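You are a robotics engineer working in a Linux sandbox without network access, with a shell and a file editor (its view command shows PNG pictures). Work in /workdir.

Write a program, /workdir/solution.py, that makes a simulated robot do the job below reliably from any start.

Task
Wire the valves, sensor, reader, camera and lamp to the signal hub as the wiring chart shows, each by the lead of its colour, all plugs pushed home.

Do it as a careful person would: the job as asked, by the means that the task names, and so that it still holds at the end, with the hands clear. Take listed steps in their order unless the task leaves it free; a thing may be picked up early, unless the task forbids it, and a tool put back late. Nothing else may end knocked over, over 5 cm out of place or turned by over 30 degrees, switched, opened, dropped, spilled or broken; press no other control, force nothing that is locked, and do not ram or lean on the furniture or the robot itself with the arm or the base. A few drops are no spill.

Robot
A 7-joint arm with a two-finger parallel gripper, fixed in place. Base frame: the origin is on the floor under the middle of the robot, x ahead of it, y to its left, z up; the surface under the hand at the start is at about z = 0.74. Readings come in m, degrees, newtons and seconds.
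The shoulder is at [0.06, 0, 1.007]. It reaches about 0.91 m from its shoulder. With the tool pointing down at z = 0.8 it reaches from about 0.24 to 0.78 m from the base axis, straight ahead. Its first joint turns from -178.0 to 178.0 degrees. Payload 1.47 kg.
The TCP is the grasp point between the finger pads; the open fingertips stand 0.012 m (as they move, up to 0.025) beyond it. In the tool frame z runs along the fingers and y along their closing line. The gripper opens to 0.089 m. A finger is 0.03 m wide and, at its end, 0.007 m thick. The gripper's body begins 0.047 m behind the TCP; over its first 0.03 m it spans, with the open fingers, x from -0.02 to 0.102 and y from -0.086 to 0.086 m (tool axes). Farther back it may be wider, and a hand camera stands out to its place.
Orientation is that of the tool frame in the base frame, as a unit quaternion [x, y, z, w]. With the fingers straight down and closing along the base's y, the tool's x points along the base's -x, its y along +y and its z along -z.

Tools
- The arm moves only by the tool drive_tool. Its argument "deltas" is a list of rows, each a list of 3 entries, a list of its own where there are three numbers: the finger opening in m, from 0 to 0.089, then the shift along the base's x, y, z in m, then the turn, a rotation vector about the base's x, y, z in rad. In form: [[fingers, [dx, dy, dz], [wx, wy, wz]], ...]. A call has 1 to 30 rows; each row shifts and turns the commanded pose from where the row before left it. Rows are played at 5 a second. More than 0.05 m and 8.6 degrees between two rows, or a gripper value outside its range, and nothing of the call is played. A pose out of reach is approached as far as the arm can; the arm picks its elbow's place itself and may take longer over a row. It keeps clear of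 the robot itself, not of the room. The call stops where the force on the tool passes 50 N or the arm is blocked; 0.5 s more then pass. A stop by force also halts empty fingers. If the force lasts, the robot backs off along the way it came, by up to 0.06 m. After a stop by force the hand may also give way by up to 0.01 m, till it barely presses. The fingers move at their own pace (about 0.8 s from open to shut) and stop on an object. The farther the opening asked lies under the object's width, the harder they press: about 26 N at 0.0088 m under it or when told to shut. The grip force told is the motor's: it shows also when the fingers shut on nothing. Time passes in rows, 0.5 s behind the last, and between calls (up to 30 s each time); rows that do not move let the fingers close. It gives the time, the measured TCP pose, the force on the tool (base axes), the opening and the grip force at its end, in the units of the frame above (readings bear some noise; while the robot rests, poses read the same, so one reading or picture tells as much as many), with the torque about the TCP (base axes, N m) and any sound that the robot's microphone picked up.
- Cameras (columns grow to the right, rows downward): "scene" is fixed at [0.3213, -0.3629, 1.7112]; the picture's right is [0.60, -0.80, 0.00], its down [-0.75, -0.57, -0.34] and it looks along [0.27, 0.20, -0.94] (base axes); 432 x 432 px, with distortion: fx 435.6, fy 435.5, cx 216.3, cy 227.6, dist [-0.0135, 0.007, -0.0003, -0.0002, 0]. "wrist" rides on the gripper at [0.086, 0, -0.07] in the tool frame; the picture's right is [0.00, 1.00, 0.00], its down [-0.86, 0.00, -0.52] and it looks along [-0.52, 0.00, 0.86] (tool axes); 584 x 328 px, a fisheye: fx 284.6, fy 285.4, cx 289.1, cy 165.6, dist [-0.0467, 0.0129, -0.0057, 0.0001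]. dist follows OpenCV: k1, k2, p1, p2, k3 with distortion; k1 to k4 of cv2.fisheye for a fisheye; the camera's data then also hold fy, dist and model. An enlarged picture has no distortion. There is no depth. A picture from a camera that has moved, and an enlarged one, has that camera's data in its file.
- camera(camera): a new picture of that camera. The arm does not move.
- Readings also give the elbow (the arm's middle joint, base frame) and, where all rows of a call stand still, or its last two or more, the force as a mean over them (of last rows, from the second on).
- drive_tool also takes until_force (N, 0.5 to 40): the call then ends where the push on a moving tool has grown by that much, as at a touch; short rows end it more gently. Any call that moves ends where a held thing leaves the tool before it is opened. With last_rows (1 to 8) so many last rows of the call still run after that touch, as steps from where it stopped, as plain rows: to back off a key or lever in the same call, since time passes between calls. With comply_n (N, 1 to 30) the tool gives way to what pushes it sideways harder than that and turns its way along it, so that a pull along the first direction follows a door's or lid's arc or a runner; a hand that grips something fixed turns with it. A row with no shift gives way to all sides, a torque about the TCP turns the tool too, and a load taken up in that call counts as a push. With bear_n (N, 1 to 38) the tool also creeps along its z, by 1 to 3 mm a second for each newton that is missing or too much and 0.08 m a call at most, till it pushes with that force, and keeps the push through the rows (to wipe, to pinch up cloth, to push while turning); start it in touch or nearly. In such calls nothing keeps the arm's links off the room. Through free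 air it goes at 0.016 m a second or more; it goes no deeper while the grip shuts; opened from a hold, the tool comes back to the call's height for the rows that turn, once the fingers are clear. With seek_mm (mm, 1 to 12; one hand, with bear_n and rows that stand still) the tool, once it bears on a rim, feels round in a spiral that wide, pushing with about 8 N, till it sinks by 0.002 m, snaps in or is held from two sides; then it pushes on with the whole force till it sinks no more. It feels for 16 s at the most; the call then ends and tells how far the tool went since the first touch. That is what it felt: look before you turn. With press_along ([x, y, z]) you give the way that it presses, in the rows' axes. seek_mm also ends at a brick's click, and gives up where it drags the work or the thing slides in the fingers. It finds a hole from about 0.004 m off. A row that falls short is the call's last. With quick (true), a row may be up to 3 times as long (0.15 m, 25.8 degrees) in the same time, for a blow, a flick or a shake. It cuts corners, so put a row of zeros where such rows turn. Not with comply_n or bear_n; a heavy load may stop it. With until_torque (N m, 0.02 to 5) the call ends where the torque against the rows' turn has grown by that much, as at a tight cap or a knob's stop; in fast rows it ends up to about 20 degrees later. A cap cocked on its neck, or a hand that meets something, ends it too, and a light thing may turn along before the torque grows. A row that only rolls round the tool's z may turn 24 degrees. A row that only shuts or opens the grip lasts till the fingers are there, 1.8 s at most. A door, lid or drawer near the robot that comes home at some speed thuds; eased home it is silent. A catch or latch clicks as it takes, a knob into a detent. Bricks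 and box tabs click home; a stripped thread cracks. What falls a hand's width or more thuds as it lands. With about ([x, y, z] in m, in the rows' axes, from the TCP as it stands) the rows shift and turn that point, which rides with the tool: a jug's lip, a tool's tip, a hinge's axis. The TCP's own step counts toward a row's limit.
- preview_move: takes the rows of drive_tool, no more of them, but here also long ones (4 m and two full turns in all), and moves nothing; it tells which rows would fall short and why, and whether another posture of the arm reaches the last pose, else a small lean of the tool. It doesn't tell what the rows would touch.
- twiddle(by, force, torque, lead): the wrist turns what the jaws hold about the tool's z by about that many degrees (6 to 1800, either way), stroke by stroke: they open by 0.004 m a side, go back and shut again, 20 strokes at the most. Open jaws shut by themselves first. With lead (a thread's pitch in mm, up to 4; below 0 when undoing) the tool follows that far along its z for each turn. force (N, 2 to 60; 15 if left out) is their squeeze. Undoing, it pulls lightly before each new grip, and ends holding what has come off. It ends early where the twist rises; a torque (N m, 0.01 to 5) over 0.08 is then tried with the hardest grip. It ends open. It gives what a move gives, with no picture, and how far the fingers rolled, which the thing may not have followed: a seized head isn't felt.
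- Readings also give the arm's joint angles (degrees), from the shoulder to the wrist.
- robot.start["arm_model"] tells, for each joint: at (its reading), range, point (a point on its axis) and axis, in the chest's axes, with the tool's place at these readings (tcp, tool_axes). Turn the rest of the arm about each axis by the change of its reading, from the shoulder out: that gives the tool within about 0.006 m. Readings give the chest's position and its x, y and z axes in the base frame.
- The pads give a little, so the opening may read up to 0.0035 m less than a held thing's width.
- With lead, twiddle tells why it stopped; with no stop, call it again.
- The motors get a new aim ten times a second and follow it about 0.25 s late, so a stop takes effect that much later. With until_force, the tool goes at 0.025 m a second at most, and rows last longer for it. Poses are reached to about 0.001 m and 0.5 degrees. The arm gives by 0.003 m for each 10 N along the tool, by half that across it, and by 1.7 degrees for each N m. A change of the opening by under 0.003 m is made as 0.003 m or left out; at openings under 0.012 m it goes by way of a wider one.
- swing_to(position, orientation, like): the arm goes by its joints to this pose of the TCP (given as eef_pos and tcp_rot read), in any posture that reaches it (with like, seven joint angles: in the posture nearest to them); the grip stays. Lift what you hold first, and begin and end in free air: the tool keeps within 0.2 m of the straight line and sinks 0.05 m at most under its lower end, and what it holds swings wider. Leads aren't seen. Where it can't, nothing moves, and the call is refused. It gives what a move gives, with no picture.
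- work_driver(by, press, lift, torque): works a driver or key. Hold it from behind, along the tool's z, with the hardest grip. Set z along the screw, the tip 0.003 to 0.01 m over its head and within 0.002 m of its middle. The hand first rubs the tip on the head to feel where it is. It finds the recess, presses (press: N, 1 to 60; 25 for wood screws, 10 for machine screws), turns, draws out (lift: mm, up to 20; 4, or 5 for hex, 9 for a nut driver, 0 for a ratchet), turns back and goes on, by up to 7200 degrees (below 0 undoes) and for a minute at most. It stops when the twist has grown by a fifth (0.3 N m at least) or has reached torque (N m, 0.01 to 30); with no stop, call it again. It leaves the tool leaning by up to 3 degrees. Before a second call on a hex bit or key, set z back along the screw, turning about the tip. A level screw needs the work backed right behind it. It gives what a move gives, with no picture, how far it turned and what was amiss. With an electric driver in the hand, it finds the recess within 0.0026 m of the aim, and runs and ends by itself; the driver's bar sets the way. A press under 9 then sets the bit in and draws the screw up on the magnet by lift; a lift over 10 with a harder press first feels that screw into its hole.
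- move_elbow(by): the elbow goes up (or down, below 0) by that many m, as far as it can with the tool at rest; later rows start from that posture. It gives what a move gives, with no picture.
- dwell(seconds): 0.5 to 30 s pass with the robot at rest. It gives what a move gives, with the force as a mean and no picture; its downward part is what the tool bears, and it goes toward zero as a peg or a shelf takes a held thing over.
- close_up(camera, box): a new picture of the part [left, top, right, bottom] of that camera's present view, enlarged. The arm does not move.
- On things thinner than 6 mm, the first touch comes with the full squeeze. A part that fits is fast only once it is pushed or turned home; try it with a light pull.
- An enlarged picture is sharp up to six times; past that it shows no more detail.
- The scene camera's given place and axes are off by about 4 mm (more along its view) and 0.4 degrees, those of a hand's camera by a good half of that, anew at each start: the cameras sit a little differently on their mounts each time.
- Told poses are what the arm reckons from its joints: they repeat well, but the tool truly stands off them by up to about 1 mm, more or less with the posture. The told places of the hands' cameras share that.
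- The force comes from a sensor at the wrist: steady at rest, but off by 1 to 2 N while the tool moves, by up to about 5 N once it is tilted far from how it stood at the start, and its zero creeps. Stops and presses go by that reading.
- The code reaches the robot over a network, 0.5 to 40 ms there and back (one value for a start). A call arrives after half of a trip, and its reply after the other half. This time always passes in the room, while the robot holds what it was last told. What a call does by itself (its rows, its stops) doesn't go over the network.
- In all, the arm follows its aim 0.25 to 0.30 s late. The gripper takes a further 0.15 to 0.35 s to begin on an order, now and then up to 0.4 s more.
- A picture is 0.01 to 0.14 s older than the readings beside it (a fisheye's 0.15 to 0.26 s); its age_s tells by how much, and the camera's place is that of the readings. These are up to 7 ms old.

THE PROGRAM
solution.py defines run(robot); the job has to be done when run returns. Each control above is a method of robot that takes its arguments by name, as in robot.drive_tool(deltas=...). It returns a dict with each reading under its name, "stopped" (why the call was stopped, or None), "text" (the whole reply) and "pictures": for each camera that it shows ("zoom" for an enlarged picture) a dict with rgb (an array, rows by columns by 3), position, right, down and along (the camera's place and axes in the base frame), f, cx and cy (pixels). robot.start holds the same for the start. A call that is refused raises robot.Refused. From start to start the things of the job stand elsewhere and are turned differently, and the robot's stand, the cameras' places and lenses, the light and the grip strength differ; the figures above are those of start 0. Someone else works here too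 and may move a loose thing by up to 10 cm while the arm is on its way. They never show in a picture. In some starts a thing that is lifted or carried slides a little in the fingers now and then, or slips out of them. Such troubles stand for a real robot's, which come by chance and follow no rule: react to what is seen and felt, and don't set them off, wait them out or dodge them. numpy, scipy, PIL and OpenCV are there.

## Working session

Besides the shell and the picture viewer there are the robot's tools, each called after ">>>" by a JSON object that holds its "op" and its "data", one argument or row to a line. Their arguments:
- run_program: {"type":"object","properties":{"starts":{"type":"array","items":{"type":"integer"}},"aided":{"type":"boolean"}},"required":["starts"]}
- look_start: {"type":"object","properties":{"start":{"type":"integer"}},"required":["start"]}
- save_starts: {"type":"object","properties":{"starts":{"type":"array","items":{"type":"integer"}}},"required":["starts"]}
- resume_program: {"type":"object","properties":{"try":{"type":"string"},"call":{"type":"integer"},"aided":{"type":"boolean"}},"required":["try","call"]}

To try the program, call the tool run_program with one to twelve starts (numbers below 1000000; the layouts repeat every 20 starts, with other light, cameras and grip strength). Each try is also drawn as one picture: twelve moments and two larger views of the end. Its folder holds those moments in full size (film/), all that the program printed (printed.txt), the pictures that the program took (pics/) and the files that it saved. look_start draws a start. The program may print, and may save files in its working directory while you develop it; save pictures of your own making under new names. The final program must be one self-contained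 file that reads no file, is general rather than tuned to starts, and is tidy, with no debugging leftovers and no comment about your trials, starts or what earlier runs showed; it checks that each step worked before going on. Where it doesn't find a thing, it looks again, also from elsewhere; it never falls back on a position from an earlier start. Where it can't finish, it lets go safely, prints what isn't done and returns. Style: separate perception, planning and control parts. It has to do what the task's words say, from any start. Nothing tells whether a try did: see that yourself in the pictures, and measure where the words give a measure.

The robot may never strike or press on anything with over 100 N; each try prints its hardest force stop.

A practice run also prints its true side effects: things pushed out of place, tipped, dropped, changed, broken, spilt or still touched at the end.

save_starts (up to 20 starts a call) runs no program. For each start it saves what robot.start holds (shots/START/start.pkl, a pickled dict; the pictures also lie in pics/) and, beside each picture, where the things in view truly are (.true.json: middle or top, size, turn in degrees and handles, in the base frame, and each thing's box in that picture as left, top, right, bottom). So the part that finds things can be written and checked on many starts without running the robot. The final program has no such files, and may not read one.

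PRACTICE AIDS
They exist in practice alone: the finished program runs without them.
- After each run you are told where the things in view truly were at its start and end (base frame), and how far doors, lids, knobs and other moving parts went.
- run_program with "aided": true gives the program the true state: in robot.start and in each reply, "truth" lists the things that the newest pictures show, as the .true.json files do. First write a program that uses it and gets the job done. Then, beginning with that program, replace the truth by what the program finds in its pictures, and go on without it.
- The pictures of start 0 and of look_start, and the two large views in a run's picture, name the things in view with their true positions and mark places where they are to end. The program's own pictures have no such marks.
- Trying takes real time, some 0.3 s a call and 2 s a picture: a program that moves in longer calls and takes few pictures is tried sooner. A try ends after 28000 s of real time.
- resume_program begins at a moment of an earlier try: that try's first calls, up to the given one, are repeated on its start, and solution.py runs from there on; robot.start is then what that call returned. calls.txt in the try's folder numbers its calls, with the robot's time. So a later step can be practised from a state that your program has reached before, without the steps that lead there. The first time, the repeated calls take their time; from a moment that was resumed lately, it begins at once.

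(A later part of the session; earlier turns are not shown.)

```bash
cd /workdir && cat src/55_order.py src/70_job.py
```

```text
# ======================================================================================
# Planning: the hanging cords
# ======================================================================================

def bend_between(seated, other):
    """Where the middle of a cord lies, seen from above, when its plugs have two poses: it makes a V."""
    first, second = (apply(pose, (-PLUG_LENGTH, 0.0, 0.0))[:2] for pose in (seated, other))
    span = np.linalg.norm(second - first) + 1e-6
    away = (second - first)[::-1] * [-1, 1] / span
    away *= -np.sign(away @ seated[:2, 0])
    return (first + second) / 2 + away * np.sqrt(max(CORD_LEG ** 2 - span ** 2 / 4, 0.0))


def hanging_cord(seated, drift):
    """Points along a plug in a socket and its cord, which drifts aside at an angle, and how unsure each is."""
    t = np.linspace(0, 1, 30)[:, None]
    cord = 2 * t * (1 - t) * [-0.05, 0.0, 0.0] + t ** 2 * apply(turn("z", drift), (-CORD_LEG, 0.0, 0.0))
    points = np.vstack([np.outer(np.linspace(0, -PLUG_LENGTH, 8), [1, 0, 0]), cord - [PLUG_LENGTH, 0, 0]])
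    return apply(seated, points), 0.002 + 0.08 * np.append(np.zeros(8), np.linalg.norm(cord, axis=1))


def cord_from(socket, lead, loose=None):
    """The cord that hangs from a socket while the lead's other plug lies loose at a pose, or else is in too."""
    other = next(end.pose for end in lead.sockets if end is not socket) if loose is None else loose
    bend = apply(invert(socket.pose @ shift(-PLUG_LENGTH)), (*bend_between(socket.pose, other), 0.0))
    limit = 90 if loose is None else 18
    return hanging_cord(socket.pose, np.clip(bearing(-bend), -limit, limit))


def present_cords(leads):
    """The cord that hangs from each filled socket, by lead and socket."""
    return {(lead, socket): cord_from(socket, lead, next(iter(lead.last_seen), None))
            for lead in leads for socket in lead.sockets if socket.filled}


def cover(cords, plug, width):
    """How likely cords are to be in the way of the fingers at a plug, or to be lifted with it."""
    chances = [0.0]
    for points, spread in cords:
        x, y, _ = apply(invert(flattened(plug)), points).T
        beside = ndtr(-np.maximum(np.abs(x + 0.025) - 0.021, np.abs(y) - width / 2 - 0.012) / spread)
        behind = ndtr((0.008 - np.abs(y)) / spread) * ramp(x, -0.12, -0.06) * (x < 0)
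        chances.append(np.max(beside + 0.25 * behind))
    return float(max(chances))


def worst_cover(leads, step, hanging):
    """The lead and the filled socket whose cord most likely hangs over a step's plug, or None.
    hanging tells how much of each colour was seen there."""
    chances = {(lead, socket): cover([cord], step.plug, step.lead.kind.width) + 0.5 * hanging.get(lead.colour, 0.0)
               - distance(socket.pose, step.plug) for (lead, socket), cord in present_cords(leads).items()}
    worst = max(chances, key=chances.get, default=None)
    return worst if worst and chances[worst] > 0.15 else None


def crosses(cords, start, end):
    """Whether the straight way of a plug between two poses meets any of the cords."""
    way = [frame(share * (end[:3, 3] - start[:3, 3])) @ start for share in np.linspace(0.3, 1.0, 6)]
    return any(cover(cords, plug, 0.0) > 0.4 for plug in way)


# ======================================================================================
# Planning: the order of the plugs, and where they wait
# ======================================================================================

SOCKET_MARGIN = 0.027
PLUG_SPACING = 0.044
LANE_SLACK = 0.010
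BEYOND_RAIL = 0.06
BEST_SPAN = 0.10
MOST_TOWS = 3
TIPPING = 45.0


def steps_of(leads, rail):
    """What is left to do. A lead's left plug belongs to its left socket."""
    return [Step(lead, plug, socket) for lead in leads for plug, socket in
            zip(sorted(lead.last_seen, key=lambda plug: -rail.along(plug)), lead.open_sockets)]


def place_of(plug, rail):
    return rail.along(plug @ shift(-BODY_LENGTH / 2))


def off_lane(place, lane):
    """How far to the left a plug has to go to be in a lane."""
    return np.clip(place, *lane) - place


class Plan:
    """The leads are wired in layers: each whole lead in turn, over the cords of those before it. Until then its
    plugs wait in lanes outside the stretch that those cords hang across. The order is the one with the fewest
    plugs to move into their lanes. row lists the steps from right to left."""

    def __init__(self, steps, rail, hand_pose):
        self.rail, self.hand_place = rail, rail.along(hand_pose)
        self.middles = {lead: np.mean([place_of(step.plug, rail) + lead.leap * (not step.socket.tows)
                                       for step in steps if step.lead is lead]) for lead in (step.lead for step in steps)}
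        self.spans = {lead: [rail.along(socket.pose) for socket in lead.sockets] for lead in self.middles}
        self.row = sorted(steps, key=lambda step: (self.middles[step.lead], place_of(step.plug, rail)))
        self.places = np.array([place_of(step.plug, rail) for step in self.row])
        self.movable = np.array([step.socket.tows + step.socket.setbacks < MOST_TOWS for step in self.row])
        self.room = np.add(rail.ends, (-BEYOND_RAIL, BEYOND_RAIL))
        self.order = min(itertools.permutations(self.middles), key=self.cost)
        for step, *lane in zip(self.row, *self.lanes(self.order)):
            step.lane = lane

    def lanes(self, order):
        """The right and the left ends of the row's lanes when the leads are wired in an order."""
        right, left = np.repeat(self.room[:, None], len(self.row), 1)
        for i, step in enumerate(self.row):
            margin = SOCKET_MARGIN + step.lead.kind.width / 2
            for earlier in order[:order.index(step.lead)]:
                if self.middles[earlier] < self.middles[step.lead]:
                    right[i] = max(right[i], max(self.spans[earlier]) + margin)
                else:
                    left[i] = min(left[i], min(self.spans[earlier]) - margin)
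        stagger = PLUG_SPACING * np.arange(len(self.row))
        return (np.maximum.accumulate(right - stagger) + stagger,
                np.minimum.accumulate((left - stagger)[::-1])[::-1] + stagger)

    def cost(self, order):
        """About how many tows an order takes. A lead that is begun comes first, unless it was unplugged again."""
        right, left = self.lanes(order)
        moves = np.abs(off_lane(self.places, (right, left)))
        tows = np.where(self.movable, 1.0, 3.0) @ (moves > LANE_SLACK) + 5 * moves.sum()
        way = np.abs(np.diff([self.hand_place, *map(self.middles.get, order)])).sum()
        waiting = order[0].open_sockets
        urge = 0.5 * (len(waiting) == 1) - 1.5 * sum(socket.unplugs for socket in waiting)
        return tows + 50 * np.maximum(right - left, 0.0).sum() + 0.2 * way - urge

    def next_tow(self):
        """The nearest step whose plug has to move to its lane and has no other to wait for, or None."""
        moves = off_lane(self.places, self.lanes(self.order))
        ways = np.append(np.sign(moves) * (np.abs(moves) > LANE_SLACK) * self.movable, 0).astype(int)
        ready = [step for i, step in enumerate(self.row) if ways[i] and ways[i + ways[i]] != ways[i]]
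        return min(ready, key=lambda step: abs(self.middles[step.lead] - self.hand_place), default=None)

    def next_plug(self):
        """The step of the first lead that leaves its other plug best. A narrow V of cord shoves that plug
        against the rail, a wide one swings it round."""
        steps = [step for step in self.row if step.lead is self.order[0]]

        def cost(end):
            span = (self.rail.along(steps[end].socket.pose) - place_of(steps[end - 1].plug, self.rail)) * (2 * end - 1)
            return max(20 * (BEST_SPAN - span), 2 * (span - BEST_SPAN)) + 0.15 * steps[end].socket.setbacks

        return steps[min(range(len(steps)), key=cost)]


def make_plan(steps, rail, hand_pose):
    """A Plan that drags no cord from under another lead's plugs: that lead is lifted across it first."""
    plan = Plan(steps, rail, hand_pose)
    tow = plan.next_tow()
    for lead in plan.order:
        if tow and tow.lead.colour in lead.beneath and not lead.leap:
            lead.leap = 2 * (plan.middles[tow.lead] - plan.middles[lead])
            return Plan(steps, rail, hand_pose)
    return plan


def awkwardness(plug, socket):
    """How near the last joint comes to its stop on the way from a plug to a socket: 0 with room to spare."""
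    tools = [flattened(plug) @ leaning(BEST_LEAN), socket.pose @ leaning(BEST_LEAN)]
    return max(12.0 - room_to_turn(choose_posture(tools, None), tools), 0.0) / 20


def towed(plug, place):
    """How a plug lies when it is moved to a place: it points away from its cord's middle, which follows half way."""
    bend = apply(plug, (-PLUG_LENGTH - CORD_LEG, 0.0, 0.0)) + (place - plug[:3, 3]) / 2
    return level(place, bearing(place - bend))


def posture_for_tow(step, grip, rail, present):
    """The posture that suits a grip and the turn of its plug on the way to its lane."""
    aside = rail.pose[:3, 1] * off_lane(place_of(step.plug, rail), step.lane)
    spot = towed(step.plug, step.plug[:3, 3] + aside)
    return choose_posture([grip.tool, spot @ invert(flattened(step.plug)) @ grip.tool], present)


def roll_for(step, grip, posture):
    """The roll with which a plug is laid down: one that lay on its side is tipped towards the elbow, to fall flat."""
    return turn("x", TIPPING * (step.on_side and not grip.on_boot) * (1 if posture is ELBOW_RIGHT else -1))


def plan_spot(step, others, grip, cords, boxes, table_map, posture):
    """Where to lay a step's plug down: near by and in its lane, with room for the fingers on both sides, out of
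    the way of hanging cords, and with its own cord off the other steps."""
    lead, rail = step.lead, table_map.rail
    hold = roll_for(step, grip, posture) @ invert(flattened(step.plug)) @ grip.tool
    foreign = [colour for colour in COLOURS if colour != lead.colour]
    under = block((-0.045, -0.011, 0.0), (0.012, 0.011, 0.0), 0.003)
    beside = block((-0.040, -0.024, 0.0), (0.0, 0.024, 0.0), 0.003)
    seated = [socket for socket in lead.sockets if socket.filled and socket is not step.socket]
    mate = next((other.plug for other in others if other.lead is lead),
                next(socket.pose for socket in lead.sockets if socket is not step.socket))
    side = 1 if step.socket is lead.sockets[0] else -1

    def cost_of(spot):
        clutter = sum(clutter_at([table_map], apply(spot, zone), foreign, 0.3).mean() for zone in (under, beside))
        own = [hanging_cord(spot, 0.0)] + [cord_from(socket, lead, spot) for socket in seated]
        covering = sum(cover(own, other.plug, other.lead.kind.width) for other in others)
        crossed = side * (rail.along(spot) - rail.along(mate)) < 0
        move, bend = distance(spot, rail.lying(step.plug)), spot @ shift(-PLUG_LENGTH - CORD_LEG)
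        strain = abs(distance(bend, spot) - distance(bend, mate))
        cramped = (invert(rail.pose) @ spot)[0, 3] + 0.06
        return (4 * clutter + 2 * cover(cords, spot, lead.kind.width + 0.008) + 0.5 * covering + crossed
                + 60 * abs(off_lane(place_of(spot, rail), step.lane)) + 0.5 * awkwardness(spot, step.socket)
                + 3 * move + (move < LANE_SLACK) + 6 * strain + 9 * max(cramped, 0.0))

    def feasible(spot):
        tool = spot @ hold
        return (distance(spot, mate) < 0.3 and in_reach(tool) and room_to_turn(posture, [tool]) > 0
                and clearance(tool, grip.opening, boxes) > 0.001
                and least_distance(apply(spot, np.vstack([under, beside])), boxes) > 0.005)

    across = np.clip(rail.along(step.plug), *step.lane) + np.arange(-0.12, 0.121, 0.005)
    places = apply(rail.pose, grid(np.arange(-0.045, -0.17, -0.015), across, [BODY_HEIGHT / 2 - SOCKET_HEIGHT]))
    spot = next(filter(feasible, sorted((towed(step.plug, place) for place in places), key=cost_of)), None)
    if spot is None:
        raise Trouble(f"there is no free place for the {lead.colour} plug")
    return spot


# ======================================================================================
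# The job
# ======================================================================================

ROUNDS = 5
MOVES_PER_ROUND = 40
SETBACKS_PER_ROUND = 3
TOW_COST = 0.9
UNPLUG_COST = 1.45
MOST_UNPLUGS = 2
HOME_GAP = 0.001


class Wiring:
    """Plugs the leads in, one end after the other, and sees that they stay in."""

    def __init__(self, hand, rail, leads):
        self.hand, self.rail, self.leads = hand, rail, leads
        self.lookout = Lookout(hand, rail, leads)

    # ---- moves ----

    def handling(self, lead, *tools):
        self.hand.take_posture(choose_posture(tools, self.hand.posture))
        return Handling(self.hand, self.rail, lead)

    def pick_up(self, handling, around, grip):
        """Take a loose plug, and draw it out from between its neighbours or from under a cord."""
        around.step.socket.grips.append(grip)
        handling.take(around.plug, grip)
        around.lead.forget(around.plug)
        if grip.on_boot or around.roofed(grip):
            handling.draw_back()

    def plug_in(self, around, grip):
        """Take a loose plug and push it into its socket."""
        step = around.step
        with self.handling(step.lead, grip.tool, step.socket.pose @ invert(step.plug) @ grip.tool) as handling:
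            self.pick_up(handling, around, grip)
            handling.carry(step.socket)
            handling.insert(step.socket)
        self.confirm(step.lead, step.socket)

    def tow(self, around, grip, table_map):
        """Move a loose plug to its lane, or to where it is easier to take."""
        step, cords = around.step, list(present_cords(self.leads).values())
        others = [other for other in steps_of(self.leads, self.rail) if other.plug is not step.plug]
        step.socket.tows += 1
        posture = posture_for_tow(step, grip, self.rail, self.hand.posture)
        spot = plan_spot(step, others, grip, cords, around.boxes, table_map, posture)
        self.hand.take_posture(posture)
        with Handling(self.hand, self.rail, step.lead) as handling:
            self.pick_up(handling, around, grip)
            height = CARRY_HEIGHT if crosses(cords, step.plug, spot) else TOW_HEIGHT
            handling.lay(spot @ roll_for(step, grip, posture), height)

    def unplug(self, lead, socket, table_map):
        """Pull a plug out again and lay it aside, because its cord hangs over another."""
        others, grip = steps_of(self.leads, self.rail), seated_grip(socket.pose, lead)
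        cords = [cord for (owner, _), cord in present_cords(self.leads).items() if owner is not lead]
        boxes = rail_boxes(self.rail, but=socket)
        for other in others:
            boxes += plug_boxes(other.plug, other.lead.kind.width)
        socket.unplugs += 1
        spot = plan_spot(Step(lead, socket.pose, socket), others, grip, cords, boxes, table_map,
                         choose_posture([grip.tool], self.hand.posture))
        with self.handling(lead, grip.tool) as handling:
            handling.take(socket.pose, grip)
            socket.filled = socket.home = False
            handling.withdraw()
            handling.lay(spot, CARRY_HEIGHT)

    def reseat(self, lead, socket, plug):
        """Pull out a plug that does not sit right and push it in anew."""
        grip = seated_grip(plug, lead)
        with self.handling(lead, grip.tool) as handling:
            handling.take(plug, grip)
            socket.filled = socket.home = False
            handling.withdraw()
            handling.insert(socket)
        self.confirm(lead, socket)

    # ---- checks ----

    def examine(self, lead, socket):
        """See whether there is a plug in a socket and whether it is home. Gives its pose, or None."""
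        plug = self.lookout.plug_at(lead, socket)
        socket.filled = plug is not None
        socket.home = socket.filled and socket.gap(plug) < HOME_GAP
        return plug

    def confirm(self, lead, socket):
        """See that a plug which was just pushed in is home."""
        socket.filled = True
        self.examine(lead, socket)
        if not socket.home:
            raise Trouble(f"the {lead.colour} plug does not show home in {socket.name}")

    def check(self, lead, socket):
        """Put a socket's plug right if it has crept out. True where it was home."""
        plug = self.examine(lead, socket)
        if socket.filled and not socket.home:
            self.reseat(lead, socket, plug)
            return False
        return socket.home

    def audit(self, wanted):
        """Check the wanted sockets from right to left. True where all their plugs were home."""
        pairs = [(lead, socket) for lead in self.leads for socket in lead.sockets if wanted(lead, socket)]
        pairs.sort(key=lambda pair: self.rail.along(pair[1].pose))
        return all([attempt(self.check, lead, socket) for lead, socket in pairs])

    # ---- choices ----

    def serve(self, step, table_map):
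        """Plug a step's plug in, or clear the way for that, whichever promises more."""
        socket, options = step.socket, []
        around = attempt(self.lookout.inspect, step)
        blocker = worst_cover(self.leads, step, around.hanging if around else {})
        if around:
            if not step.on_side and (grip := plan_grip(around)):
                options.append((grip.cost, self.plug_in, (around, grip)))
            if grip := plan_tow(around):
                options.append((grip.cost + TOW_COST + 0.4 * socket.tows, self.tow, (around, grip, table_map)))
        elif step.lead.nearest(step.plug) is not step.plug:
            raise Trouble(f"the {step.lead.colour} plug has to be looked at anew")
        elif not blocker:
            step.lead.forget(step.plug)
        if blocker and blocker[1].unplugs < MOST_UNPLUGS and (around or socket.setbacks):
            cost = UNPLUG_COST + 0.5 * blocker[1].unplugs - 0.1 * socket.setbacks
            options.append((cost, self.unplug, (*blocker, table_map)))
        if not options:
            raise Trouble(f"the {step.lead.colour} plug cannot be taken as it lies")
        _, move, arguments = min(options, key=lambda option: option[0])
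        move(*arguments)

    def make_way(self, step, table_map):
        """Move a plug to its lane, from under where cords are going to hang."""
        around = self.lookout.inspect(step)
        grip = plan_tow(around)
        if grip is None or grip.cost > UNPLUG_COST:
            raise Trouble(f"there is no room to move the {step.lead.colour} plug aside")
        self.tow(around, grip, table_map)

    def steps(self, patience):
        return [step for step in steps_of(self.leads, self.rail) if step.socket.setbacks < patience]

    def advance(self, patience):
        """Plan, look where the plan begins and plan again until the two agree; then make one move."""
        table_map = looked_at = None
        for _ in range(3):
            plan = make_plan(self.steps(patience), self.rail, self.hand.pose)
            in_the_way = plan.next_tow()
            step = in_the_way or plan.next_plug()
            if table_map and apart(step.plug, looked_at) < 0.06:
                break
            looked_at, table_map = step.plug, self.lookout.look_down(step.plug[:3, 3])
        step.plug = step.lead.nearest(step.plug)
        try:
            (self.make_way if in_the_way else self.serve)(step, table_map)
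        except Trouble:
            step.socket.setbacks += 1
            raise

    def work_round(self, patience):
        """Make moves until no plug is left that has had fewer setbacks than patience allows."""
        missing = 0
        for _ in range(MOVES_PER_ROUND):
            if self.hand.heard("pop"):
                self.hand.forget("pop")
                self.audit(lambda _, socket: socket.filled)
            if sum(lead.missing for lead in self.leads) > missing:
                attempt(self.lookout.scan_table)
                self.audit(lambda lead, socket: lead.missing and not socket.filled)
            missing = sum(lead.missing for lead in self.leads)
            if not self.steps(patience):
                return
            attempt(self.advance, patience)

    def run(self):
        for number in range(1, ROUNDS + 1):
            self.work_round(number * SETBACKS_PER_ROUND)
            if self.audit(lambda *_: True):
                return


def run(robot):
    hand = Hand(robot)
    found = next(filter(None, (attempt(survey, hand, offset) for offset in (0.0, 0.03, -0.03, 0.06))), None)
    if found is None:
        print("Not done: the sockets and the chart could not be made out, so nothing is wired.")
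    else:
        rail, leads = found
        Wiring(hand, rail, leads).run()
        missing = [f"the {lead.colour} plug into {socket.name}"
                   for lead in leads for socket in lead.sockets if not socket.home]
        print(f"Not done: {', '.join(missing)}." if missing else "All plugs are home.")
    attempt(hand.retire)
```

```bash
cd /workdir && cat src/60_hand.py src/65_handle.py
```

```text
# ======================================================================================
# Control: the hand
# ======================================================================================

SHUT = 0.0
STILL = ([0.0] * 3, [0.0] * 3)
SWING_PLACE = (0.44, 0.0, 1.03)
SWING_VARIANTS = ((0.0, 0.0, 20), (0.03, 0.02, 15), (-0.03, 0.04, 25), (0.05, 0.06, 20), (0.0, 0.0, 10))


class OutOfReach(Trouble):
    """The arm stopped short of a pose."""


class Hand:
    """The arm, the gripper and the camera on it."""

    def __init__(self, robot):
        self.robot = robot
        self.calibration = Calibration()
        self.opening = WIDE_OPEN
        self.posture = None
        self.sounds = []
        self.read(robot.start)
        self.wide = self.view_of(robot.start["pictures"]["wrist"])
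        self.mount = invert(self.told) @ self.wide.told

    def read(self, reading):
        """Take in the readings after a move."""
        chest = frame(reading["chest position"], np.transpose(reading["chest axes"]))
        self.reading = reading
        self.told = frame(reading["eef_pos"], Rotation.from_quat(reading["tcp_rot"]).as_matrix())
        self.twists = joint_twists(self.robot.start["arm_model"], chest, reading["joint angles"])

    @property
    def pose(self):
        return self.calibration.tool(self.told, self.twists)

    @property
    def force(self):
        return np.array(self.reading.get("mean force", self.reading["force"]), float)

    @property
    def width(self):
        return self.reading["opening"]

    def call(self, control, **arguments):
        """Use one of the robot's controls, and keep what was heard meanwhile."""
        try:
            reply = getattr(self.robot, control)(**arguments)
        except self.robot.Refused as refusal:
            raise Trouble(f"the robot refused: {refusal}") from refusal
        self.sounds += [line for line in reply["text"].splitlines() if line.startswith("heard")]
        return reply

    def heard(self, sound):
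        return any(sound in line for line in self.sounds)

    def forget(self, sound):
        self.sounds = [line.replace(sound, "") for line in self.sounds]

    def drive(self, steps, **options):
        """Play rows of a shift and a turn. False where the robot stopped them early."""
        rows = [[float(self.opening), list(map(float, move)), list(map(float, spin))] for move, spin in steps]
        for first in range(0, len(rows), 30):
            self.read(self.call("drive_tool", deltas=rows[first:first + 30], **options))
            if "out of reach" in self.reading["text"]:
                self.posture = None
                raise OutOfReach("a pose is out of reach")
            if self.reading["stopped"]:
                return False
        return True

    def steps(self, waypoints, stride, swivel):
        steps = []
        for start, end in zip((self.pose, *waypoints), waypoints):
            move, spin = end[:3, 3] - start[:3, 3], rotation_between(start, end)
            count = int(max(np.linalg.norm(move) / stride, np.degrees(np.linalg.norm(spin)) / swivel)) + 1
            steps += [(move / count, spin / count)] * count
        return steps

    def move(self, *waypoints, stride=0.04, rest=1):
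        """Go through free air."""
        if not self.drive(self.steps(waypoints, stride, 7.0) + [STILL] * rest):
            raise Trouble(f"the arm was stopped: {self.reading['stopped']}")

    def feel(self, *waypoints, force, stride=0.005):
        """Go slowly until the way ends or something resists. True where the way was free."""
        return self.drive(self.steps(waypoints, stride, 3.0), until_force=force)

    def slide(self, held, target):
        """Shift, without turning, until something held is at a place. The joints then keep their
        direction, and their play does not show."""
        self.move(frame(target[:3, 3] - (self.pose @ held)[:3, 3]) @ self.pose, stride=0.005)

    def set_fingers(self, opening):
        self.opening = opening
        self.drive([STILL] * 3)

    def retire(self):
        """Go high over the table and well back from the rail."""
        away = frame((-0.04 * (self.pose[0, 3] > 0.52), 0.0, max(0.92 - self.pose[2, 3], 0.0)))
        self.move(away @ self.pose, frame(SWING_PLACE) @ leaning(20), rest=0)

    def take_posture(self, posture):
        """Bring the elbow to one side. The arm does not find a way from every place."""
        if posture is self.posture:
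            return
        with contextlib.suppress(OutOfReach):
            self.retire()
        for ahead, up, lean in SWING_VARIANTS:
            position = np.add(SWING_PLACE, (ahead, 0.0, up)).tolist()
            orientation = Rotation.from_matrix(leaning(lean)[:3, :3]).as_quat().tolist()
            try:
                self.read(self.call("swing_to", position=position, orientation=orientation, like=list(posture)))
            except Trouble:
                with contextlib.suppress(OutOfReach):
                    self.move(frame(position) @ leaning(lean), rest=0)
            else:
                self.posture = posture
                return
        raise Trouble("the arm could not change its posture")

    def travel(self, tool):
        """Go to a pose with empty fingers, over the top of the plugs and cords, and come to rest for a picture.
        For that it will do to come near."""
        self.take_posture(choose_posture([tool], self.posture))
        try:
            self.move(tool, rest=2)
        except OutOfReach:
            self.drive([STILL] * 2)

    def viewpoint(self, point, span, lean, yaw, rise=0.0):
        """The tool's pose from which a point shows span away, rise degrees above the picture's middle.
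        It leans more than asked where the arm needs that."""
        sight = self.mount @ turn("x", rise) @ shift(z=span)
        return steepest(lambda lean: level(point, yaw) @ leaning(lean) @ frame(-sight[:3, 3]), lean)

    def view_of(self, picture):
        return View(picture, self.twists, self.calibration)

    def look(self):
        return self.view_of(self.call("camera", camera="wrist")["pictures"]["wrist"])

    def look_closely(self, point, radius):
        """An enlarged picture of what lies within a radius of a point."""
        camera = self.calibration.camera(self.told @ self.mount, self.twists)
        half = int(np.clip(radius * self.wide.focal[0] / distance(camera, frame(point)), 50, 160))
        column, row = np.clip(self.wide.project(point, camera), half, self.wide.size - half).astype(int).tolist()
        box = [column - half, row - half, column + half, row + half]
        return self.view_of(self.call("close_up", camera="wrist", box=box)["pictures"]["zoom"])


# ======================================================================================
# Control: handling a plug
# ======================================================================================

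ENTER_FORCE = 10.0
ENTERED = 0.003
CATCH = 0.0055
PUSH_FORCES = (22.0, 32.0)
SEARCHES = (0.003, 0.005)
YIELD = 0.00032
TOW_HEIGHT = 0.03
CARRY_HEIGHT = 0.068


class Handling:
    """One plug from the grip to the letting go, which ends the with-block. After trouble on the way
    it is laid back first. held is its pose in the tool's frame."""

    def __init__(self, hand, rail, lead):
        self.hand, self.rail, self.lead = hand, rail, lead
        self.held = self.refuge = None

    def __enter__(self):
        return self

    def __exit__(self, trouble, *_):
        hand = self.hand
        if trouble and self.refuge is not None:
            attempt(self.lay, self.refuge, CARRY_HEIGHT)
        if hand.opening == SHUT:
            hand.set_fingers(hand.width + RELEASE_GAP)
        hand.move(hand.pose @ shift(z=-0.065), stride=0.02)

    @property
    def plug(self):
        return self.hand.pose @ self.held

    @property
    def gripping(self):
        return self.hand.width > 0.003

    @property
    def place(self):
        """The plug's pose in the rail's frame."""
        return invert(self.rail.pose) @ self.plug

    def take(self, plug, grip):
        """Come down around a plug and shut the fingers on it."""
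        hand, lead = self.hand, self.lead
        hand.opening = grip.opening
        hand.move(grip.tool @ shift(z=-0.07), grip.tool @ shift(z=-0.055), stride=0.02, rest=0)
        hand.feel(grip.tool @ shift(z=-0.022), force=4.0)
        for force in (3.0, 6.0):
            if hand.feel(frame(grip.tool[:3, 3], hand.pose[:3, :3]), force=force, stride=0.003):
                break
            if (invert(grip.tool) @ hand.pose)[2, 3] > -0.005:
                hand.move(hand.pose @ shift(z=-0.0004 * force))
                break
        else:
            raise Trouble(f"a finger came down on something beside the {lead.colour} plug")
        hand.set_fingers(SHUT)
        thinner, thicker = (0.004, 0.004) if grip.on_boot else (0.0015, 0.00075)
        if not -thinner < hand.width - grip.thickness < thicker:
            raise Trouble(f"the fingers did not shut on the {lead.colour} plug alone")
        held = invert(hand.pose) @ plug
        self.held = shift(held[0, 3], 0.0, held[2, 3]) @ turn("y", np.degrees(np.arctan2(-held[2, 0], held[0, 0])))
        self.refuge = self.rail.lying(plug @ shift(-0.04 * (plug[2, 3] > self.rail.table + 0.03)))

    def tool_for(self, place):
        return self.rail.pose @ place @ invert(self.held)

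    def lead_along(self, *places, force=6.0):
        """Take the plug through poses in the rail's frame, stopping if it is lost or its cord holds it back."""
        if not self.hand.feel(*map(self.tool_for, places), force=force, stride=0.02):
            raise Trouble(f"the {self.lead.colour} plug was lost or held back on its way")

    def lay(self, spot, height):
        """Carry the plug at a height over the table to a spot and lower it there, or where the way ends."""
        here, there, up = self.place, invert(self.rail.pose) @ spot, height - SOCKET_HEIGHT
        self.refuge = None
        try:
            if self.gripping:
                self.lead_along(level((min(here[0, 3], -0.03), here[1, 3], up), yaw_of(here)),
                                level((*there[:2, 3], up), yaw_of(there)), frame((*there[:2, 3], up), there[:3, :3]))
        finally:
            if self.gripping:
                self.hand.feel(frame((0.0, 0.0, spot[2, 3] - self.plug[2, 3])) @ self.hand.pose, force=3.0)
            self.lead.note([self.rail.lying(self.plug)])

    def draw_back(self):
        """Pull the plug back along its cord, just off the table."""
        self.lead_along(self.place @ shift(z=0.004), self.place @ shift(-0.04, 0.0, 0.006))

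    def carry(self, socket):
        """Bring the plug over the other plugs to its socket."""
        here, up = self.place, CARRY_HEIGHT - SOCKET_HEIGHT
        before, along = -self.lead.kind.tip - 0.021, self.rail.along(socket.pose)
        back = min(here[0, 3], before - 0.01)
        self.lead_along(level((back, here[1, 3], up), yaw_of(here)), shift(back, along, up), shift(before, along, up))
        if self.hand.heard("pop"):
            raise Trouble(f"the hand with the {self.lead.colour} plug caught a cord and pulled that cord's plug out")

    def touch_housing(self, socket):
        """Learn how far the plug stands out of the fingers by touching the housing under a socket with its tip."""
        tip, along = self.lead.kind.tip, self.rail.along(socket.pose)
        self.lead_along(shift(-tip - 0.021, along, -0.012))
        if self.hand.feel(self.tool_for(shift(0.012 - tip, along, -0.012)), force=3.0, stride=0.0015):
            raise Trouble(f"the {self.lead.colour} plug has slid too far into the fingers")
        self.held = self.held @ shift(-tip - self.place[0, 3])
        self.hand.move(self.plug @ shift(-0.01) @ invert(self.held), stride=0.005, rest=0)

    def aim(self, socket, touched):
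        """From just before and below a socket, measure the plug in the fingers and the mouth in one picture.
        Gives the mouth's pose."""
        hand, lead = self.hand, self.lead
        self.lead_along(shift(-lead.kind.tip - 0.021, self.rail.along(socket.pose), -0.009))
        hand.drive([STILL])
        view = hand.look_closely(apply(self.plug, (-0.008, 0.0, 0.004)), 0.038)
        plug, share = fit_held_plug(view, self.plug, lead, touched)
        room = clearance(socket.pose @ invert(plug) @ hand.pose, hand.width, rail_boxes(self.rail, but=socket))
        if share < 0.25 or room < 0.0 or abs(hand.width - lead.kind.width) > 0.002:
            raise Trouble(f"the {lead.colour} plug does not sit well in the fingers")
        self.held = invert(hand.pose) @ plug
        mouth = measure_mouth(view, socket.pose, 0.004)
        return socket.pose if mouth is None else mouth[0]

    def push_home(self, mouth, search):
        """Set the plug's tip into a mouth, feeling round for it by search where it meets the rim, and push.
        Gives whether it snapped in, and how far it stayed out."""
        hand, tip, inward = self.hand, self.lead.kind.tip, mouth[:3, 0]

        def outcome():
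            return hand.heard("snap"), -(invert(mouth) @ self.plug)[0, 3]

        def push(rows, force, **feeling):
            hand.drive([STILL] * rows, bear_n=force, press_along=list(inward), **feeling)
            return outcome()

        hand.move(mouth @ shift(-tip - 0.013) @ invert(self.held), stride=0.01)
        for gap in (0.008, 0.003):
            hand.slide(self.held @ shift(tip), mouth @ shift(-gap))
        free = hand.force
        hand.forget("snap")
        snapped, gap = push(7, ENTER_FORCE)
        if not snapped and gap > CATCH:
            self.give_way(free - ENTER_FORCE * inward, 2.0)
            snapped, gap = outcome()
        if not snapped and gap > tip - ENTERED:
            snapped, gap = push(2, PUSH_FORCES[0], seek_mm=round(1000 * search))
        for force in PUSH_FORCES:
            if not snapped and gap < tip - ENTERED:
                snapped, gap = push(9, force)
        self.give_way(free - 1.5 * inward, 3.5)
        return snapped, gap

    def give_way(self, wanted, tolerance):
        """Yield to the force on the tool until it is the wanted one. That frees a tip which the arm's
        springiness has pressed aside, and keeps the arm from springing when it lets go."""
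        for _ in range(4):
            load = self.hand.force - wanted
            if np.linalg.norm(load) < tolerance:
                return
            self.hand.drive([(YIELD * load, np.zeros(3)), STILL, STILL])

    def withdraw(self):
        """Pull the plug straight back until its tip is clear of the housing. Its own pop is no news."""
        another_popped = self.hand.heard("pop")
        self.lead_along(shift(min(-self.lead.kind.tip - 0.008 - self.place[0, 3], 0.0)) @ self.place, force=25.0)
        if not another_popped:
            self.hand.forget("pop")

    def insert(self, socket):
        """Aim the plug and push it until it snaps in or is felt to be all the way in."""
        for again, search in enumerate(SEARCHES):
            if again:
                self.touch_housing(socket)
            snapped, gap = self.push_home(self.aim(socket, touched=again > 0), search)
            if snapped or (again and -0.005 < gap < 0.0005):
                return
            self.withdraw()
        raise Trouble(f"the {self.lead.colour} plug did not go into {socket.name}")
```

```bash
cd /workdir && cat src/62_look.py src/40_plugs.py
```

```text
# ======================================================================================
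# Control: looking
# ======================================================================================

SCAN_PLACES = ((-0.11, -0.24), (-0.11, 0.0), (-0.11, 0.22), (-0.06, 0.11), (-0.06, -0.12), (-0.2, -0.36),
               (-0.24, -0.14), (-0.24, 0.14), (-0.2, 0.36), (-0.05, 0.34), (-0.05, -0.36))
FAINT_PLUG = 0.5


def survey(hand, offset):
    """Find the sockets, calibrate the camera on them and read the chart. Gives the rail and the leads.
    offset shifts the places from which it looks."""
    hand.opening, hand.calibration = WIDE_OPEN, Calibration()
    for across in (-0.04, 0.12, -0.16):
        hand.travel(hand.viewpoint((0.70, across + offset, TABLE_GUESS + SOCKET_HEIGHT), 0.34, 25, 0))
        face = find_hub(hand.look())
        if face is not None:
            break
    else:
        raise Trouble("the hub was not found")

    def look_at(place, span, lean, yaw, radius):
        point = apply(face, place)
        hand.travel(hand.viewpoint(point + [0.0, offset, 0.0], span, lean, yaw_of(face) + yaw, rise=6.0))
        return hand.look_closely(point, radius)

    chart = look_at((0.14, 0.0, 0.15), 0.46, 45, 0, 0.23)
    views = [look_at((0.0, across, 0.0), span, lean, yaw, 0.15) for across, span, lean, yaw in (
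        (0.0, 0.32, 44, 0), (0.0, 0.22, 28, 0), (0.0, 0.30, 3, 0), (0.0, 0.27, 28, -32), (0.23, 0.25, 33, 0),
        (-0.23, 0.25, 33, 0), (0.0, 0.27, 28, 35))]
    _, face, places, _ = calibrate(views, face, HUB_PLACES)
    places = list(places)
    for pose, _ in itertools.chain(*(scan_face(view, face) for view in views)):
        place = (invert(face) @ pose)[1, 3]
        if np.abs(np.subtract(places, place)).min() > 0.02:
            places.append(place)
    calibration, face, places, kinds = calibrate(views, face, places)
    calibration.balance = white_balance(views[1], face)
    hand.calibration = calibration
    sockets = [Socket(face @ shift(y=place), kind) for place, kind in zip(places, kinds)]
    rail = Rail(face, sockets[:len(HUB_PLACES)], [socket for socket in sockets[len(HUB_PLACES):] if socket.kind])
    for number, socket in enumerate(rail.hub, 1):
        socket.name = f"hub {number}"
    chart.pose = calibration.camera(chart.told, chart.twists)
    chart.rgb *= calibration.balance
    rows = read_chart(chart, rail)
    if len(rows) != len(rail.hub) or len(rows) > len(rail.devices):
        raise Trouble("the chart's rows and the devices' sockets do not tally")
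    leads = match_chart(rows, rail, views)
    rail.devices = [socket for socket in rail.devices if any(socket in lead.sockets for lead in leads)]
    return rail, leads


class Lookout:
    """Takes the camera to what has to be seen, and keeps track of the loose plugs."""

    def __init__(self, hand, rail, leads):
        self.hand, self.rail, self.leads = hand, rail, leads

    def look_down(self, point):
        """Map the table around a point, from as steeply above as the arm can, and note the plugs on it."""
        point = (min(point[0], self.rail.pose[0, 3] - 0.05), point[1], self.rail.table)
        self.hand.opening = 0.03
        self.hand.travel(self.hand.viewpoint(point, 0.27, 0.0, bearing(point), rise=12.0))
        table_map = TableMap(self.hand.look(), self.rail)
        for lead in self.leads:
            lead.note(table_map.loose_plugs(lead))
            if not any(socket.grips for socket in self.rail.sockets):
                lead.beneath |= table_map.cords_beneath(lead)
        return table_map

    def look_into_doubts(self, lead, table_map):
        """Enlarge what may be a lead's missing plug. Notes it if it is, and gives what still shows only faintly."""
        doubts = []
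        for _, pose in [entry for entry in table_map.sightings(lead) if lead.is_new(entry[1])][:2]:
            if lead.missing:
                closer = TableMap(self.hand.look_closely(pose[:3, 3], 0.065), self.rail)
                lead.note(closer.loose_plugs(lead))
                doubts += [(score, lead, pose) for score, pose in closer.sightings(lead) if score > FAINT_PLUG]
        return doubts

    def scan_table(self):
        """Look over the table from one place after another until no loose plug is missing.
        At last the best of the faint sightings have to do."""
        doubts = []
        for place in SCAN_PLACES:
            if any(lead.missing for lead in self.leads):
                table_map = self.look_down(apply(self.rail.pose, (*place, 0.0)))
                for lead in self.leads:
                    doubts += self.look_into_doubts(lead, table_map) if lead.missing else []
        for _, lead, pose in sorted(doubts, key=lambda doubt: -doubt[0]):
            if lead.missing and lead.is_new(pose):
                lead.note([pose])

    def views_of(self, step):
        """Enlarged pictures of a lying plug from above, from aside and from behind. Setbacks vary the places."""
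        hand, tries = self.hand, step.socket.setbacks
        middle = apply(step.plug, (-0.03, 0.0, 0.0))
        behind = steepest(lambda lean: shift(z=0.075) @ tool_around(step.plug, self.rail.table, 0.02, lean), 12.0)
        if not in_reach(behind) or clearance(behind, hand.opening, rail_boxes(self.rail)) < 0.005:
            behind = hand.viewpoint(middle, 0.2, 12.0, bearing(middle), rise=6.0)
        posture = choose_posture([behind, step.socket.pose @ leaning(BEST_LEAN)], hand.posture)
        hand.take_posture(posture if room_to_turn(posture, [behind]) > 0 else choose_posture([behind], hand.posture))
        aside = np.array([0.0, np.copysign(0.1, middle[1]) * (-1) ** tries, 0.0])
        beside = hand.viewpoint(middle - aside, 0.22, 12.0, bearing(middle - aside), rise=12.0)
        above = hand.viewpoint(middle + 0.15 * (tries % 3) * aside, 0.25, 0.0, bearing(middle), rise=14.0)
        views = []
        for tool in (beside, above, behind):
            hand.travel(tool)
            views.append(hand.look_closely(middle, 0.065))
        return [views[1], views[0], views[2]]

    def inspect(self, step):
        """Measure a step's plug, and give its surroundings."""
        rail, lead, views = self.rail, step.lead, self.views_of(step)
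        maps = [TableMap(view, rail) for view in views]
        nearby = [pose for _, pose in maps[0].sightings(lead)
                  if lead.nearest(pose) is step.plug and apart(pose, step.plug) < 0.03]
        guess = max([*nearby[:1], step.plug], key=lambda pose: fit_plug(views[:1], pose, lead, ON_TABLE)[1])
        plug, share = fit_lying_plug(views, guess, lead, rail)
        if share < 0.4:
            if not nearby:
                lead.forget(step.plug)
            lead.note([pose for pose in maps[0].loose_plugs(lead) if apart(pose, step.plug) > SAME_PLUG])
            raise Trouble(f"the {lead.colour} plug is not where it seemed to be")
        lead.forget(step.plug)
        step.on_side, boxes = lies_on_side(plug), rail_boxes(rail)
        step.plug = plug = flattened(plug) if step.on_side else plug
        for other in self.leads:
            found = [pose for pose in maps[0].loose_plugs(other) if apart(pose, plug) > SAME_PLUG]
            other.note([plug] + found if other is lead else found)
            for pose in other.last_seen:
                if pose is not plug:
                    pose = fit_plug(views[:1], pose, other, ON_TABLE)[0] if apart(pose, plug) < 0.06 else pose
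                    boxes += plug_boxes(pose, other.kind.width)
        return Surroundings(step, rail, boxes, maps)

    def plug_at(self, lead, socket):
        """The pose of the lead's plug in a socket, seen from above or else from behind. None where none shows."""
        hand, middle = self.hand, apply(socket.pose, (-0.02, 0.0, 0.0))
        for tool in (hand.viewpoint(middle, 0.22, 2.0, self.rail.yaw, rise=14.0),
                     frame((-0.01, 0.0, 0.07)) @ tool_around(socket.pose, 0.0, 0.02, BEST_LEAN)):
            hand.travel(tool)
            view = hand.look_closely(middle, 0.04)
            mouth = measure_band(view, socket.pose)
            plug, share = fit_seated_plug(view, mouth, lead)
            if share > 0.55:
                return socket.pose @ invert(mouth) @ plug
        return None


# ======================================================================================
# Perception: the plugs
# ======================================================================================

MAP_STEP = 0.001
CLEAR_PLUG = 0.72
FINGERS_RISE = 0.11
SHADED_RIM = 0.0001
RISES = (0.005, 0.010, 0.016, 0.024, 0.032, 0.040)


def freedom(shifts, turns):
    """How far a plug may be from a guess, along and about its own axes, as the columns of a matrix."""
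    return np.diag([*shifts, *np.radians(turns)])


ON_TABLE = freedom((0.004, 0.004, 0.0), (0.0, 0.0, 10.0))
ON_CORDS = freedom((0.004, 0.004, 0.004), (4.0, 6.0, 10.0))
IN_SOCKET = freedom((0.004, 0.001, 0.0005), (1.0, 3.0, 3.0))


@functools.cache
def plug_parts(width):
    """A plug's body, boot and first bit of cord, each as points whose convex hull it is."""
    a, b = grid(*[np.linspace(0, np.pi / 2, 6)] * 2).T
    corner = BODY_ROUNDING * np.stack([np.cos(a) * np.cos(b), np.cos(a) * np.sin(b), np.sin(a)], -1)
    core = np.array([BODY_LENGTH, width, BODY_HEIGHT]) / 2 - BODY_ROUNDING - SHADED_RIM
    body = (grid(*[(-1, 1)] * 3)[:, None] * (core + corner)).reshape(-1, 3) - [BODY_LENGTH / 2, 0, 0]
    angles = np.linspace(0, 2 * np.pi, 24, endpoint=False)

    def ring(back, radius):
        return np.stack([np.full_like(angles, -back), radius * np.cos(angles), radius * np.sin(angles)], -1)

    boot = np.vstack([ring(BODY_LENGTH, BOOT_RADII[0]), ring(PLUG_LENGTH, BOOT_RADII[1])])
    return body, boot, np.vstack([ring(PLUG_LENGTH, CORD_RADIUS), ring(PLUG_LENGTH + 0.008, CORD_RADIUS)])


def distinct(sightings):
    """The clearest of each heap of sightings, which are (score, pose); the clearest of all comes first."""
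    kept = []
    for score, pose in sorted(sightings, key=lambda sighting: -sighting[0]):
        if all(apart(pose, other) > SAME_PLUG for _, other in kept):
            kept.append((score, pose))
    return kept


class TableMap:
    """A view laid flat on the table, at the height of a lying plug's axis, and the colours in it."""

    def __init__(self, view, rail):
        self.view, self.rail = view, rail
        self.sighted = {}
        self.plane = rail.pose @ shift(z=BODY_HEIGHT / 2 - SOCKET_HEIGHT)
        self.camera = (invert(self.plane) @ view.pose)[:3, 3]
        self.corner = np.array([self.camera[1] + 0.35, 0.08])
        across, ahead = (self.corner[i] - np.arange(0, size, MAP_STEP) for i, size in enumerate((0.7, 0.52)))
        y, x = np.meshgrid(across, ahead)
        pixels = view.project(apply(self.plane, np.stack([x, y, np.zeros_like(x)], -1)))
        low, high = rail.ends
        housings = (x > -0.007) & (y > low - 0.03) & (y < high + 0.03)
        rise = (pixels[..., 1] - view.centre[1]) / view.focal[1]
        self.seen = np.float32(view.shows(pixels) & ~housings & (rise < FINGERS_RISE))
        rgb = sample(view.rgb, pixels)
        table = np.median(rgb[self.seen > 0], axis=0) + 1
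        self.rgb = rgb * (table.mean() / table)
        self.likeness = {name: like * self.seen for name, like in colour_likeness(self.rgb, 0.06 / MAP_STEP).items()}

    def cords(self):
        """The likenesses, but with black only in thin lines, which shadows do not make."""
        grey = self.rgb.mean(-1)
        thin = ramp(grey / (cv2.morphologyEx(grey, cv2.MORPH_CLOSE, disc(9)) + 1), 0.72, 0.55)
        return {**self.likeness, "black": cv2.morphologyEx(thin * self.likeness["black"], cv2.MORPH_OPEN, disc(3))}

    def cells(self, points):
        """Where in the map points show, as (column, row)."""
        local = apply(invert(self.plane), points)
        flat = self.camera + (local - self.camera) * self.camera[2] / (self.camera[2] - local[..., 2:])
        return (self.corner - flat[..., [1, 0]]) / MAP_STEP

    def pose_at(self, cell, yaw):
        y, x = self.corner - np.asarray(cell) * MAP_STEP
        return self.plane @ level((x, y, 0.0), yaw)

    def pattern(self, cell, yaw, width, radius=42):
        """Weights for a plug with its body's middle at a cell: positive on it, negative around it."""
        pose = self.pose_at(cell, yaw) @ shift(BODY_LENGTH / 2)
        body, boot, cord = masks = np.zeros((3, 2 * radius + 1, 2 * radius + 1), np.uint8)
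        for mask, part in zip(masks, plug_parts(width)):
            corners = np.int32(16 * (self.cells(apply(pose, part)) - cell + radius))
            cv2.fillConvexPoly(mask, cv2.convexHull(corners), 1, shift=4)
        whole = body | boot | cord
        inside = cv2.erode(whole, disc(3)) * (1.0 + 2.0 * (1 - body))
        around = cv2.dilate(body | boot, disc(11)) & ~cv2.dilate(whole, disc(3))
        return np.float32(inside / inside.sum() - around / around.sum())

    def find_plugs(self, colour, width):
        """The plugs of a colour as (score, pose), the clearest first. Other cords may lie over them."""
        crossing = cv2.dilate(np.max([self.cords[other] for other in COLOURS if other != colour], axis=0), disc(3))
        like = self.likeness[colour]
        like = np.maximum(like, crossing * cv2.morphologyEx(like, cv2.MORPH_CLOSE, disc(9)))
        labels, _ = ndimage.label(cv2.morphologyEx(np.uint8(like > 0.4), cv2.MORPH_OPEN, disc(9)))
        padded = np.pad(like, 60)
        found = []
        for rows, columns in ndimage.find_objects(labels):
            if max(rows.stop - rows.start, columns.stop - columns.start) > 110:
                continue
            middle = np.array([columns.start + columns.stop, rows.start + rows.stop]) // 2
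            patch = padded[rows.start + 8:rows.stop + 112, columns.start + 8:columns.stop + 112]
            yaws = np.arange(-180, 180, 6)
            patterns = (self.pattern(middle, yaw, width) for yaw in yaws)
            scores = np.array([cv2.matchTemplate(patch, pattern, cv2.TM_CCORR) for pattern in patterns])
            best = scores.max(0)
            for row, column in np.argwhere((best == cv2.dilate(best, disc(11))) & (best > 0.45)):
                cell = (columns.start - 10 + column, rows.start - 10 + row)
                pose = self.pose_at(cell, yaws[scores[:, row, column].argmax()])
                found.append((best[row, column], pose @ shift(BODY_LENGTH / 2)))
        return distinct(found)

    def confirmed(self, lead, score, pose):
        """A sighting; a faint one counts as clear if a plug's outline fits it."""
        if score < CLEAR_PLUG:
            fitted, share = fit_plug([self.view], pose, lead, ON_TABLE)
            if share > 0.45:
                return CLEAR_PLUG, fitted
        return score, pose

    def sightings(self, lead):
        """What looks like a lead's plugs, as (score, pose), but for those that are in a socket."""
        if lead not in self.sighted:
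            middles = [apply(socket.pose, (-BODY_LENGTH / 2, 0.0, 0.0)) for socket in lead.sockets if socket.filled]
            seated = [self.pose_at(self.cells(middle), 0.0) @ shift(BODY_LENGTH / 2) for middle in middles]
            found = self.find_plugs(lead.colour, lead.kind.width) if lead.open_sockets else []
            self.sighted[lead] = distinct([self.confirmed(lead, score, pose) for score, pose in found
                                           if all(apart(pose, other) > 0.018 for other in seated)])
        return self.sighted[lead]

    def loose_plugs(self, lead):
        return [pose for score, pose in self.sightings(lead) if score >= CLEAR_PLUG]

    def cords_beneath(self, lead):
        """The colours of the other cords that show on both sides of one of a lead's loose plugs."""
        height = CORD_RADIUS - BODY_HEIGHT / 2
        left = block((-0.075, 0.006, height), (-0.01, 0.016, height), 0.002)
        return {colour for plug in self.loose_plugs(lead) for colour in set(COLOURS) - {lead.colour}
                if all(clutter_at([self], apply(plug, side), [colour]).sum() > 1.5 for side in (left, left * [1, -1, 1]))}


def outline(view, pose, width):
    """Points of the plug, in its own frame, that lie on its outline in a view, and the normals there."""
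    parts = plug_parts(width)
    flats = [np.float32(view.project(apply(pose, part))) for part in parts]
    hulls = [cv2.convexHull(flat, returnPoints=False)[:, 0] for flat in flats]
    spacing = 0.0007 * view.scale(pose)
    points, normals = [], []
    for i in (0, 1):
        ring = np.append(hulls[i], hulls[i][0])
        lengths = np.append(0, np.cumsum(np.linalg.norm(np.diff(flats[i][ring], axis=0), axis=1)))
        marks = np.arange(0, lengths[-1], spacing)
        spots, pixels = (np.stack([np.interp(marks, lengths, axis) for axis in data[ring].T], -1)
                         for data in (parts[i], flats[i]))
        tangents = np.roll(pixels, -1, 0) - np.roll(pixels, 1, 0)
        clear = [all(cv2.pointPolygonTest(flats[j][hulls[j]], tuple(pixel), True) < -spacing
                     for j in range(3) if j != i) for pixel in pixels]
        points.append(spots[clear])
        normals.append((tangents[:, ::-1] * [1, -1] / np.linalg.norm(tangents, axis=1)[:, None])[clear])
    return np.vstack(points), np.vstack(normals)


def find_edges(view, colour, pixels, normals, reach):
    """Along each normal, the strongest edge within reach pixels at which the colour ends, and its strength."""
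    steps = np.arange(-np.ceil(reach) - 3, np.ceil(reach) + 3.1, 0.5)
    profiles = sample(view.smooth, pixels[:, None] + normals[:, None] * steps[:, None])
    slope = np.gradient(np.sqrt(profiles), axis=1)[:, 6:-6]
    size = np.linalg.norm(slope, axis=2)
    brighter = slope.sum(2) > 0
    hues = hue_likeness(profiles)
    like = hues[colour] if colour in hues else 1 - np.max(list(hues.values()), axis=0)
    inside, outside = like[:, :-12], like[:, 12:]
    if colour in hues:
        strength = size * np.maximum(inside - outside, np.where(brighter, 0.05, 0.6 * inside))
    else:
        strength = size * inside * (np.where(brighter, 1.0, 0.5) + 2 * (1 - outside))
    best = np.clip(strength.argmax(1), 1, size.shape[1] - 2)
    before, peak, after = (size[np.arange(len(best)), best + i] for i in (-1, 0, 1))
    between = np.clip((after - before) / np.maximum(4 * peak - 2 * (before + after), 1e-6), -1, 1)
    offsets = steps[6:-6][best] + 0.5 * between
    return pixels + normals * offsets[:, None], strength.max(1) * view.shows(pixels)


def fit_plug(views, guess, lead, leeway, start=np.zeros(6)):
    """The plug's pose that fits its outline in the views, and the share of the outline that is borne out.
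    leeway is a freedom; start is where in it the search begins."""
    change = np.array(start, float)
    for reach in (0.003, 0.002, 0.0012, 0.0008, 0.0005, 0.0005):
        pose = guess @ nudge(leeway @ change)
        slopes, misses, trust = [], [], []
        for view in views:
            points, normals = outline(view, pose, lead.kind.width)
            scale = view.scale(pose)
            pixels = view.project(apply(pose, points))
            edges, strength = find_edges(view, lead.colour, pixels, normals, max(reach * scale, 1.5))
            moved = [view.project(apply(guess @ nudge(leeway @ (change + 0.01 * axis)), points)) for axis in np.eye(6)]
            slopes.append((((moved - pixels) * normals).sum(-1) / (0.01 * scale)).T)
            misses.append(((edges - pixels) * normals).sum(-1) / scale)
            trust.append(ramp(strength, 0.03, 0.2))
        slopes, misses, trust = map(np.concatenate, (slopes, misses, trust))
        step = robust_step(change, slopes, misses, 0.3 * reach, 0.9 * reach, trust)
        change += step
    return guess @ nudge(leeway @ change), float(np.mean(trust * (np.abs(misses - slopes @ step) < 0.0003)))


def best_fit(fits):
    """The fit that is borne out best; the first is the likeliest, and is given up only for a clearly better one."""
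    best = max(fits, key=lambda fit: fit[1])
    return best if best[1] > 1.15 * fits[0][1] else fits[0]


def lies_on_side(plug):
    return abs(plug[2, 2]) < 0.5


def fit_lying_plug(views, guess, lead, rail):
    """fit_plug for a loose plug: flat on the table, unless the views agree that it lies on something or
    on its side. The guess is flat and comes from the first view."""
    fits = [fit_plug(views, guess, lead, ON_CORDS)]
    ray = views[0].pose[:3, 3] - guess[:3, 3]
    others = [frame(ray * rise / ray[2]) @ guess for rise in RISES] if fits[0][1] < 0.5 else []
    if lead.kind.keyed:
        others += [pose @ turn("x", 90) for pose in (flattened(fits[0][0]), *others[:2])]
    plug, share = best_fit(fits + [fit_plug(views, pose, lead, ON_CORDS) for pose in others])
    ends = apply(plug, [(0.0, 0.0, 0.0), (-BODY_LENGTH, 0.0, 0.0)])[:, 2] - BODY_HEIGHT / 2 - rail.table
    if ends.max() > 0.0032 or lies_on_side(plug):
        return plug, share
    return fit_plug(views[-1:], rail.lying(plug), lead, ON_TABLE)


def fit_held_plug(view, guess, lead, touched):
    """fit_plug for a plug that may have slid or tipped between the fingers. One picture hardly tells how far
    away it is, so that stays as guessed; after its tip has touched a housing, its place lengthwise stays instead."""
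    sight = invert(guess)[:3] @ view.pose[:, 3] + [BODY_LENGTH / 2, 0.0, 0.0]
    slant = 0.0 if touched else np.degrees(np.arctan2(sight[2], -sight[0]))
    leeway = freedom((0.0006, 0.001, 0.003), (0.3, 4.0, 0.3))
    leeway[:3] = turn("y", slant)[:3, :3] @ leeway[:3]
    leeway[2, 4] = -0.02 * leeway[4, 4]
    starts = [(0, 0, slip, 0, tip, 0) for slip, tip in itertools.product((0, -1, 1, -2, 2), (0, -3, 3))]
    return best_fit([fit_plug([view], guess, lead, leeway, start) for start in starts])


def fit_seated_plug(view, mouth, lead):
    """fit_plug for a plug in a socket, which may stand out of it."""
    fits = [fit_plug([view], mouth, lead, IN_SOCKET, (-out, 0, 0, 0, 0, 0)) for out in (0.0, 0.75, 1.5, 2.25)]
    return max(fits, key=lambda fit: fit[1])


def clutter_at(maps, points, colours, unseen=0.0):
    """How surely something lies or hangs at each point: all maps that show it must show the same colour."""
    readings = []
    for table_map in maps:
        cells = table_map.cells(points)[None]
        likeness = np.array([sample(table_map.cords[colour], cells)[0] for colour in colours])
        readings.append(np.where(sample(table_map.seen, cells)[0] > 0.99, likeness, np.nan))
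    return np.nan_to_num(np.fmin.reduce(readings), nan=unseen).max(0)
```

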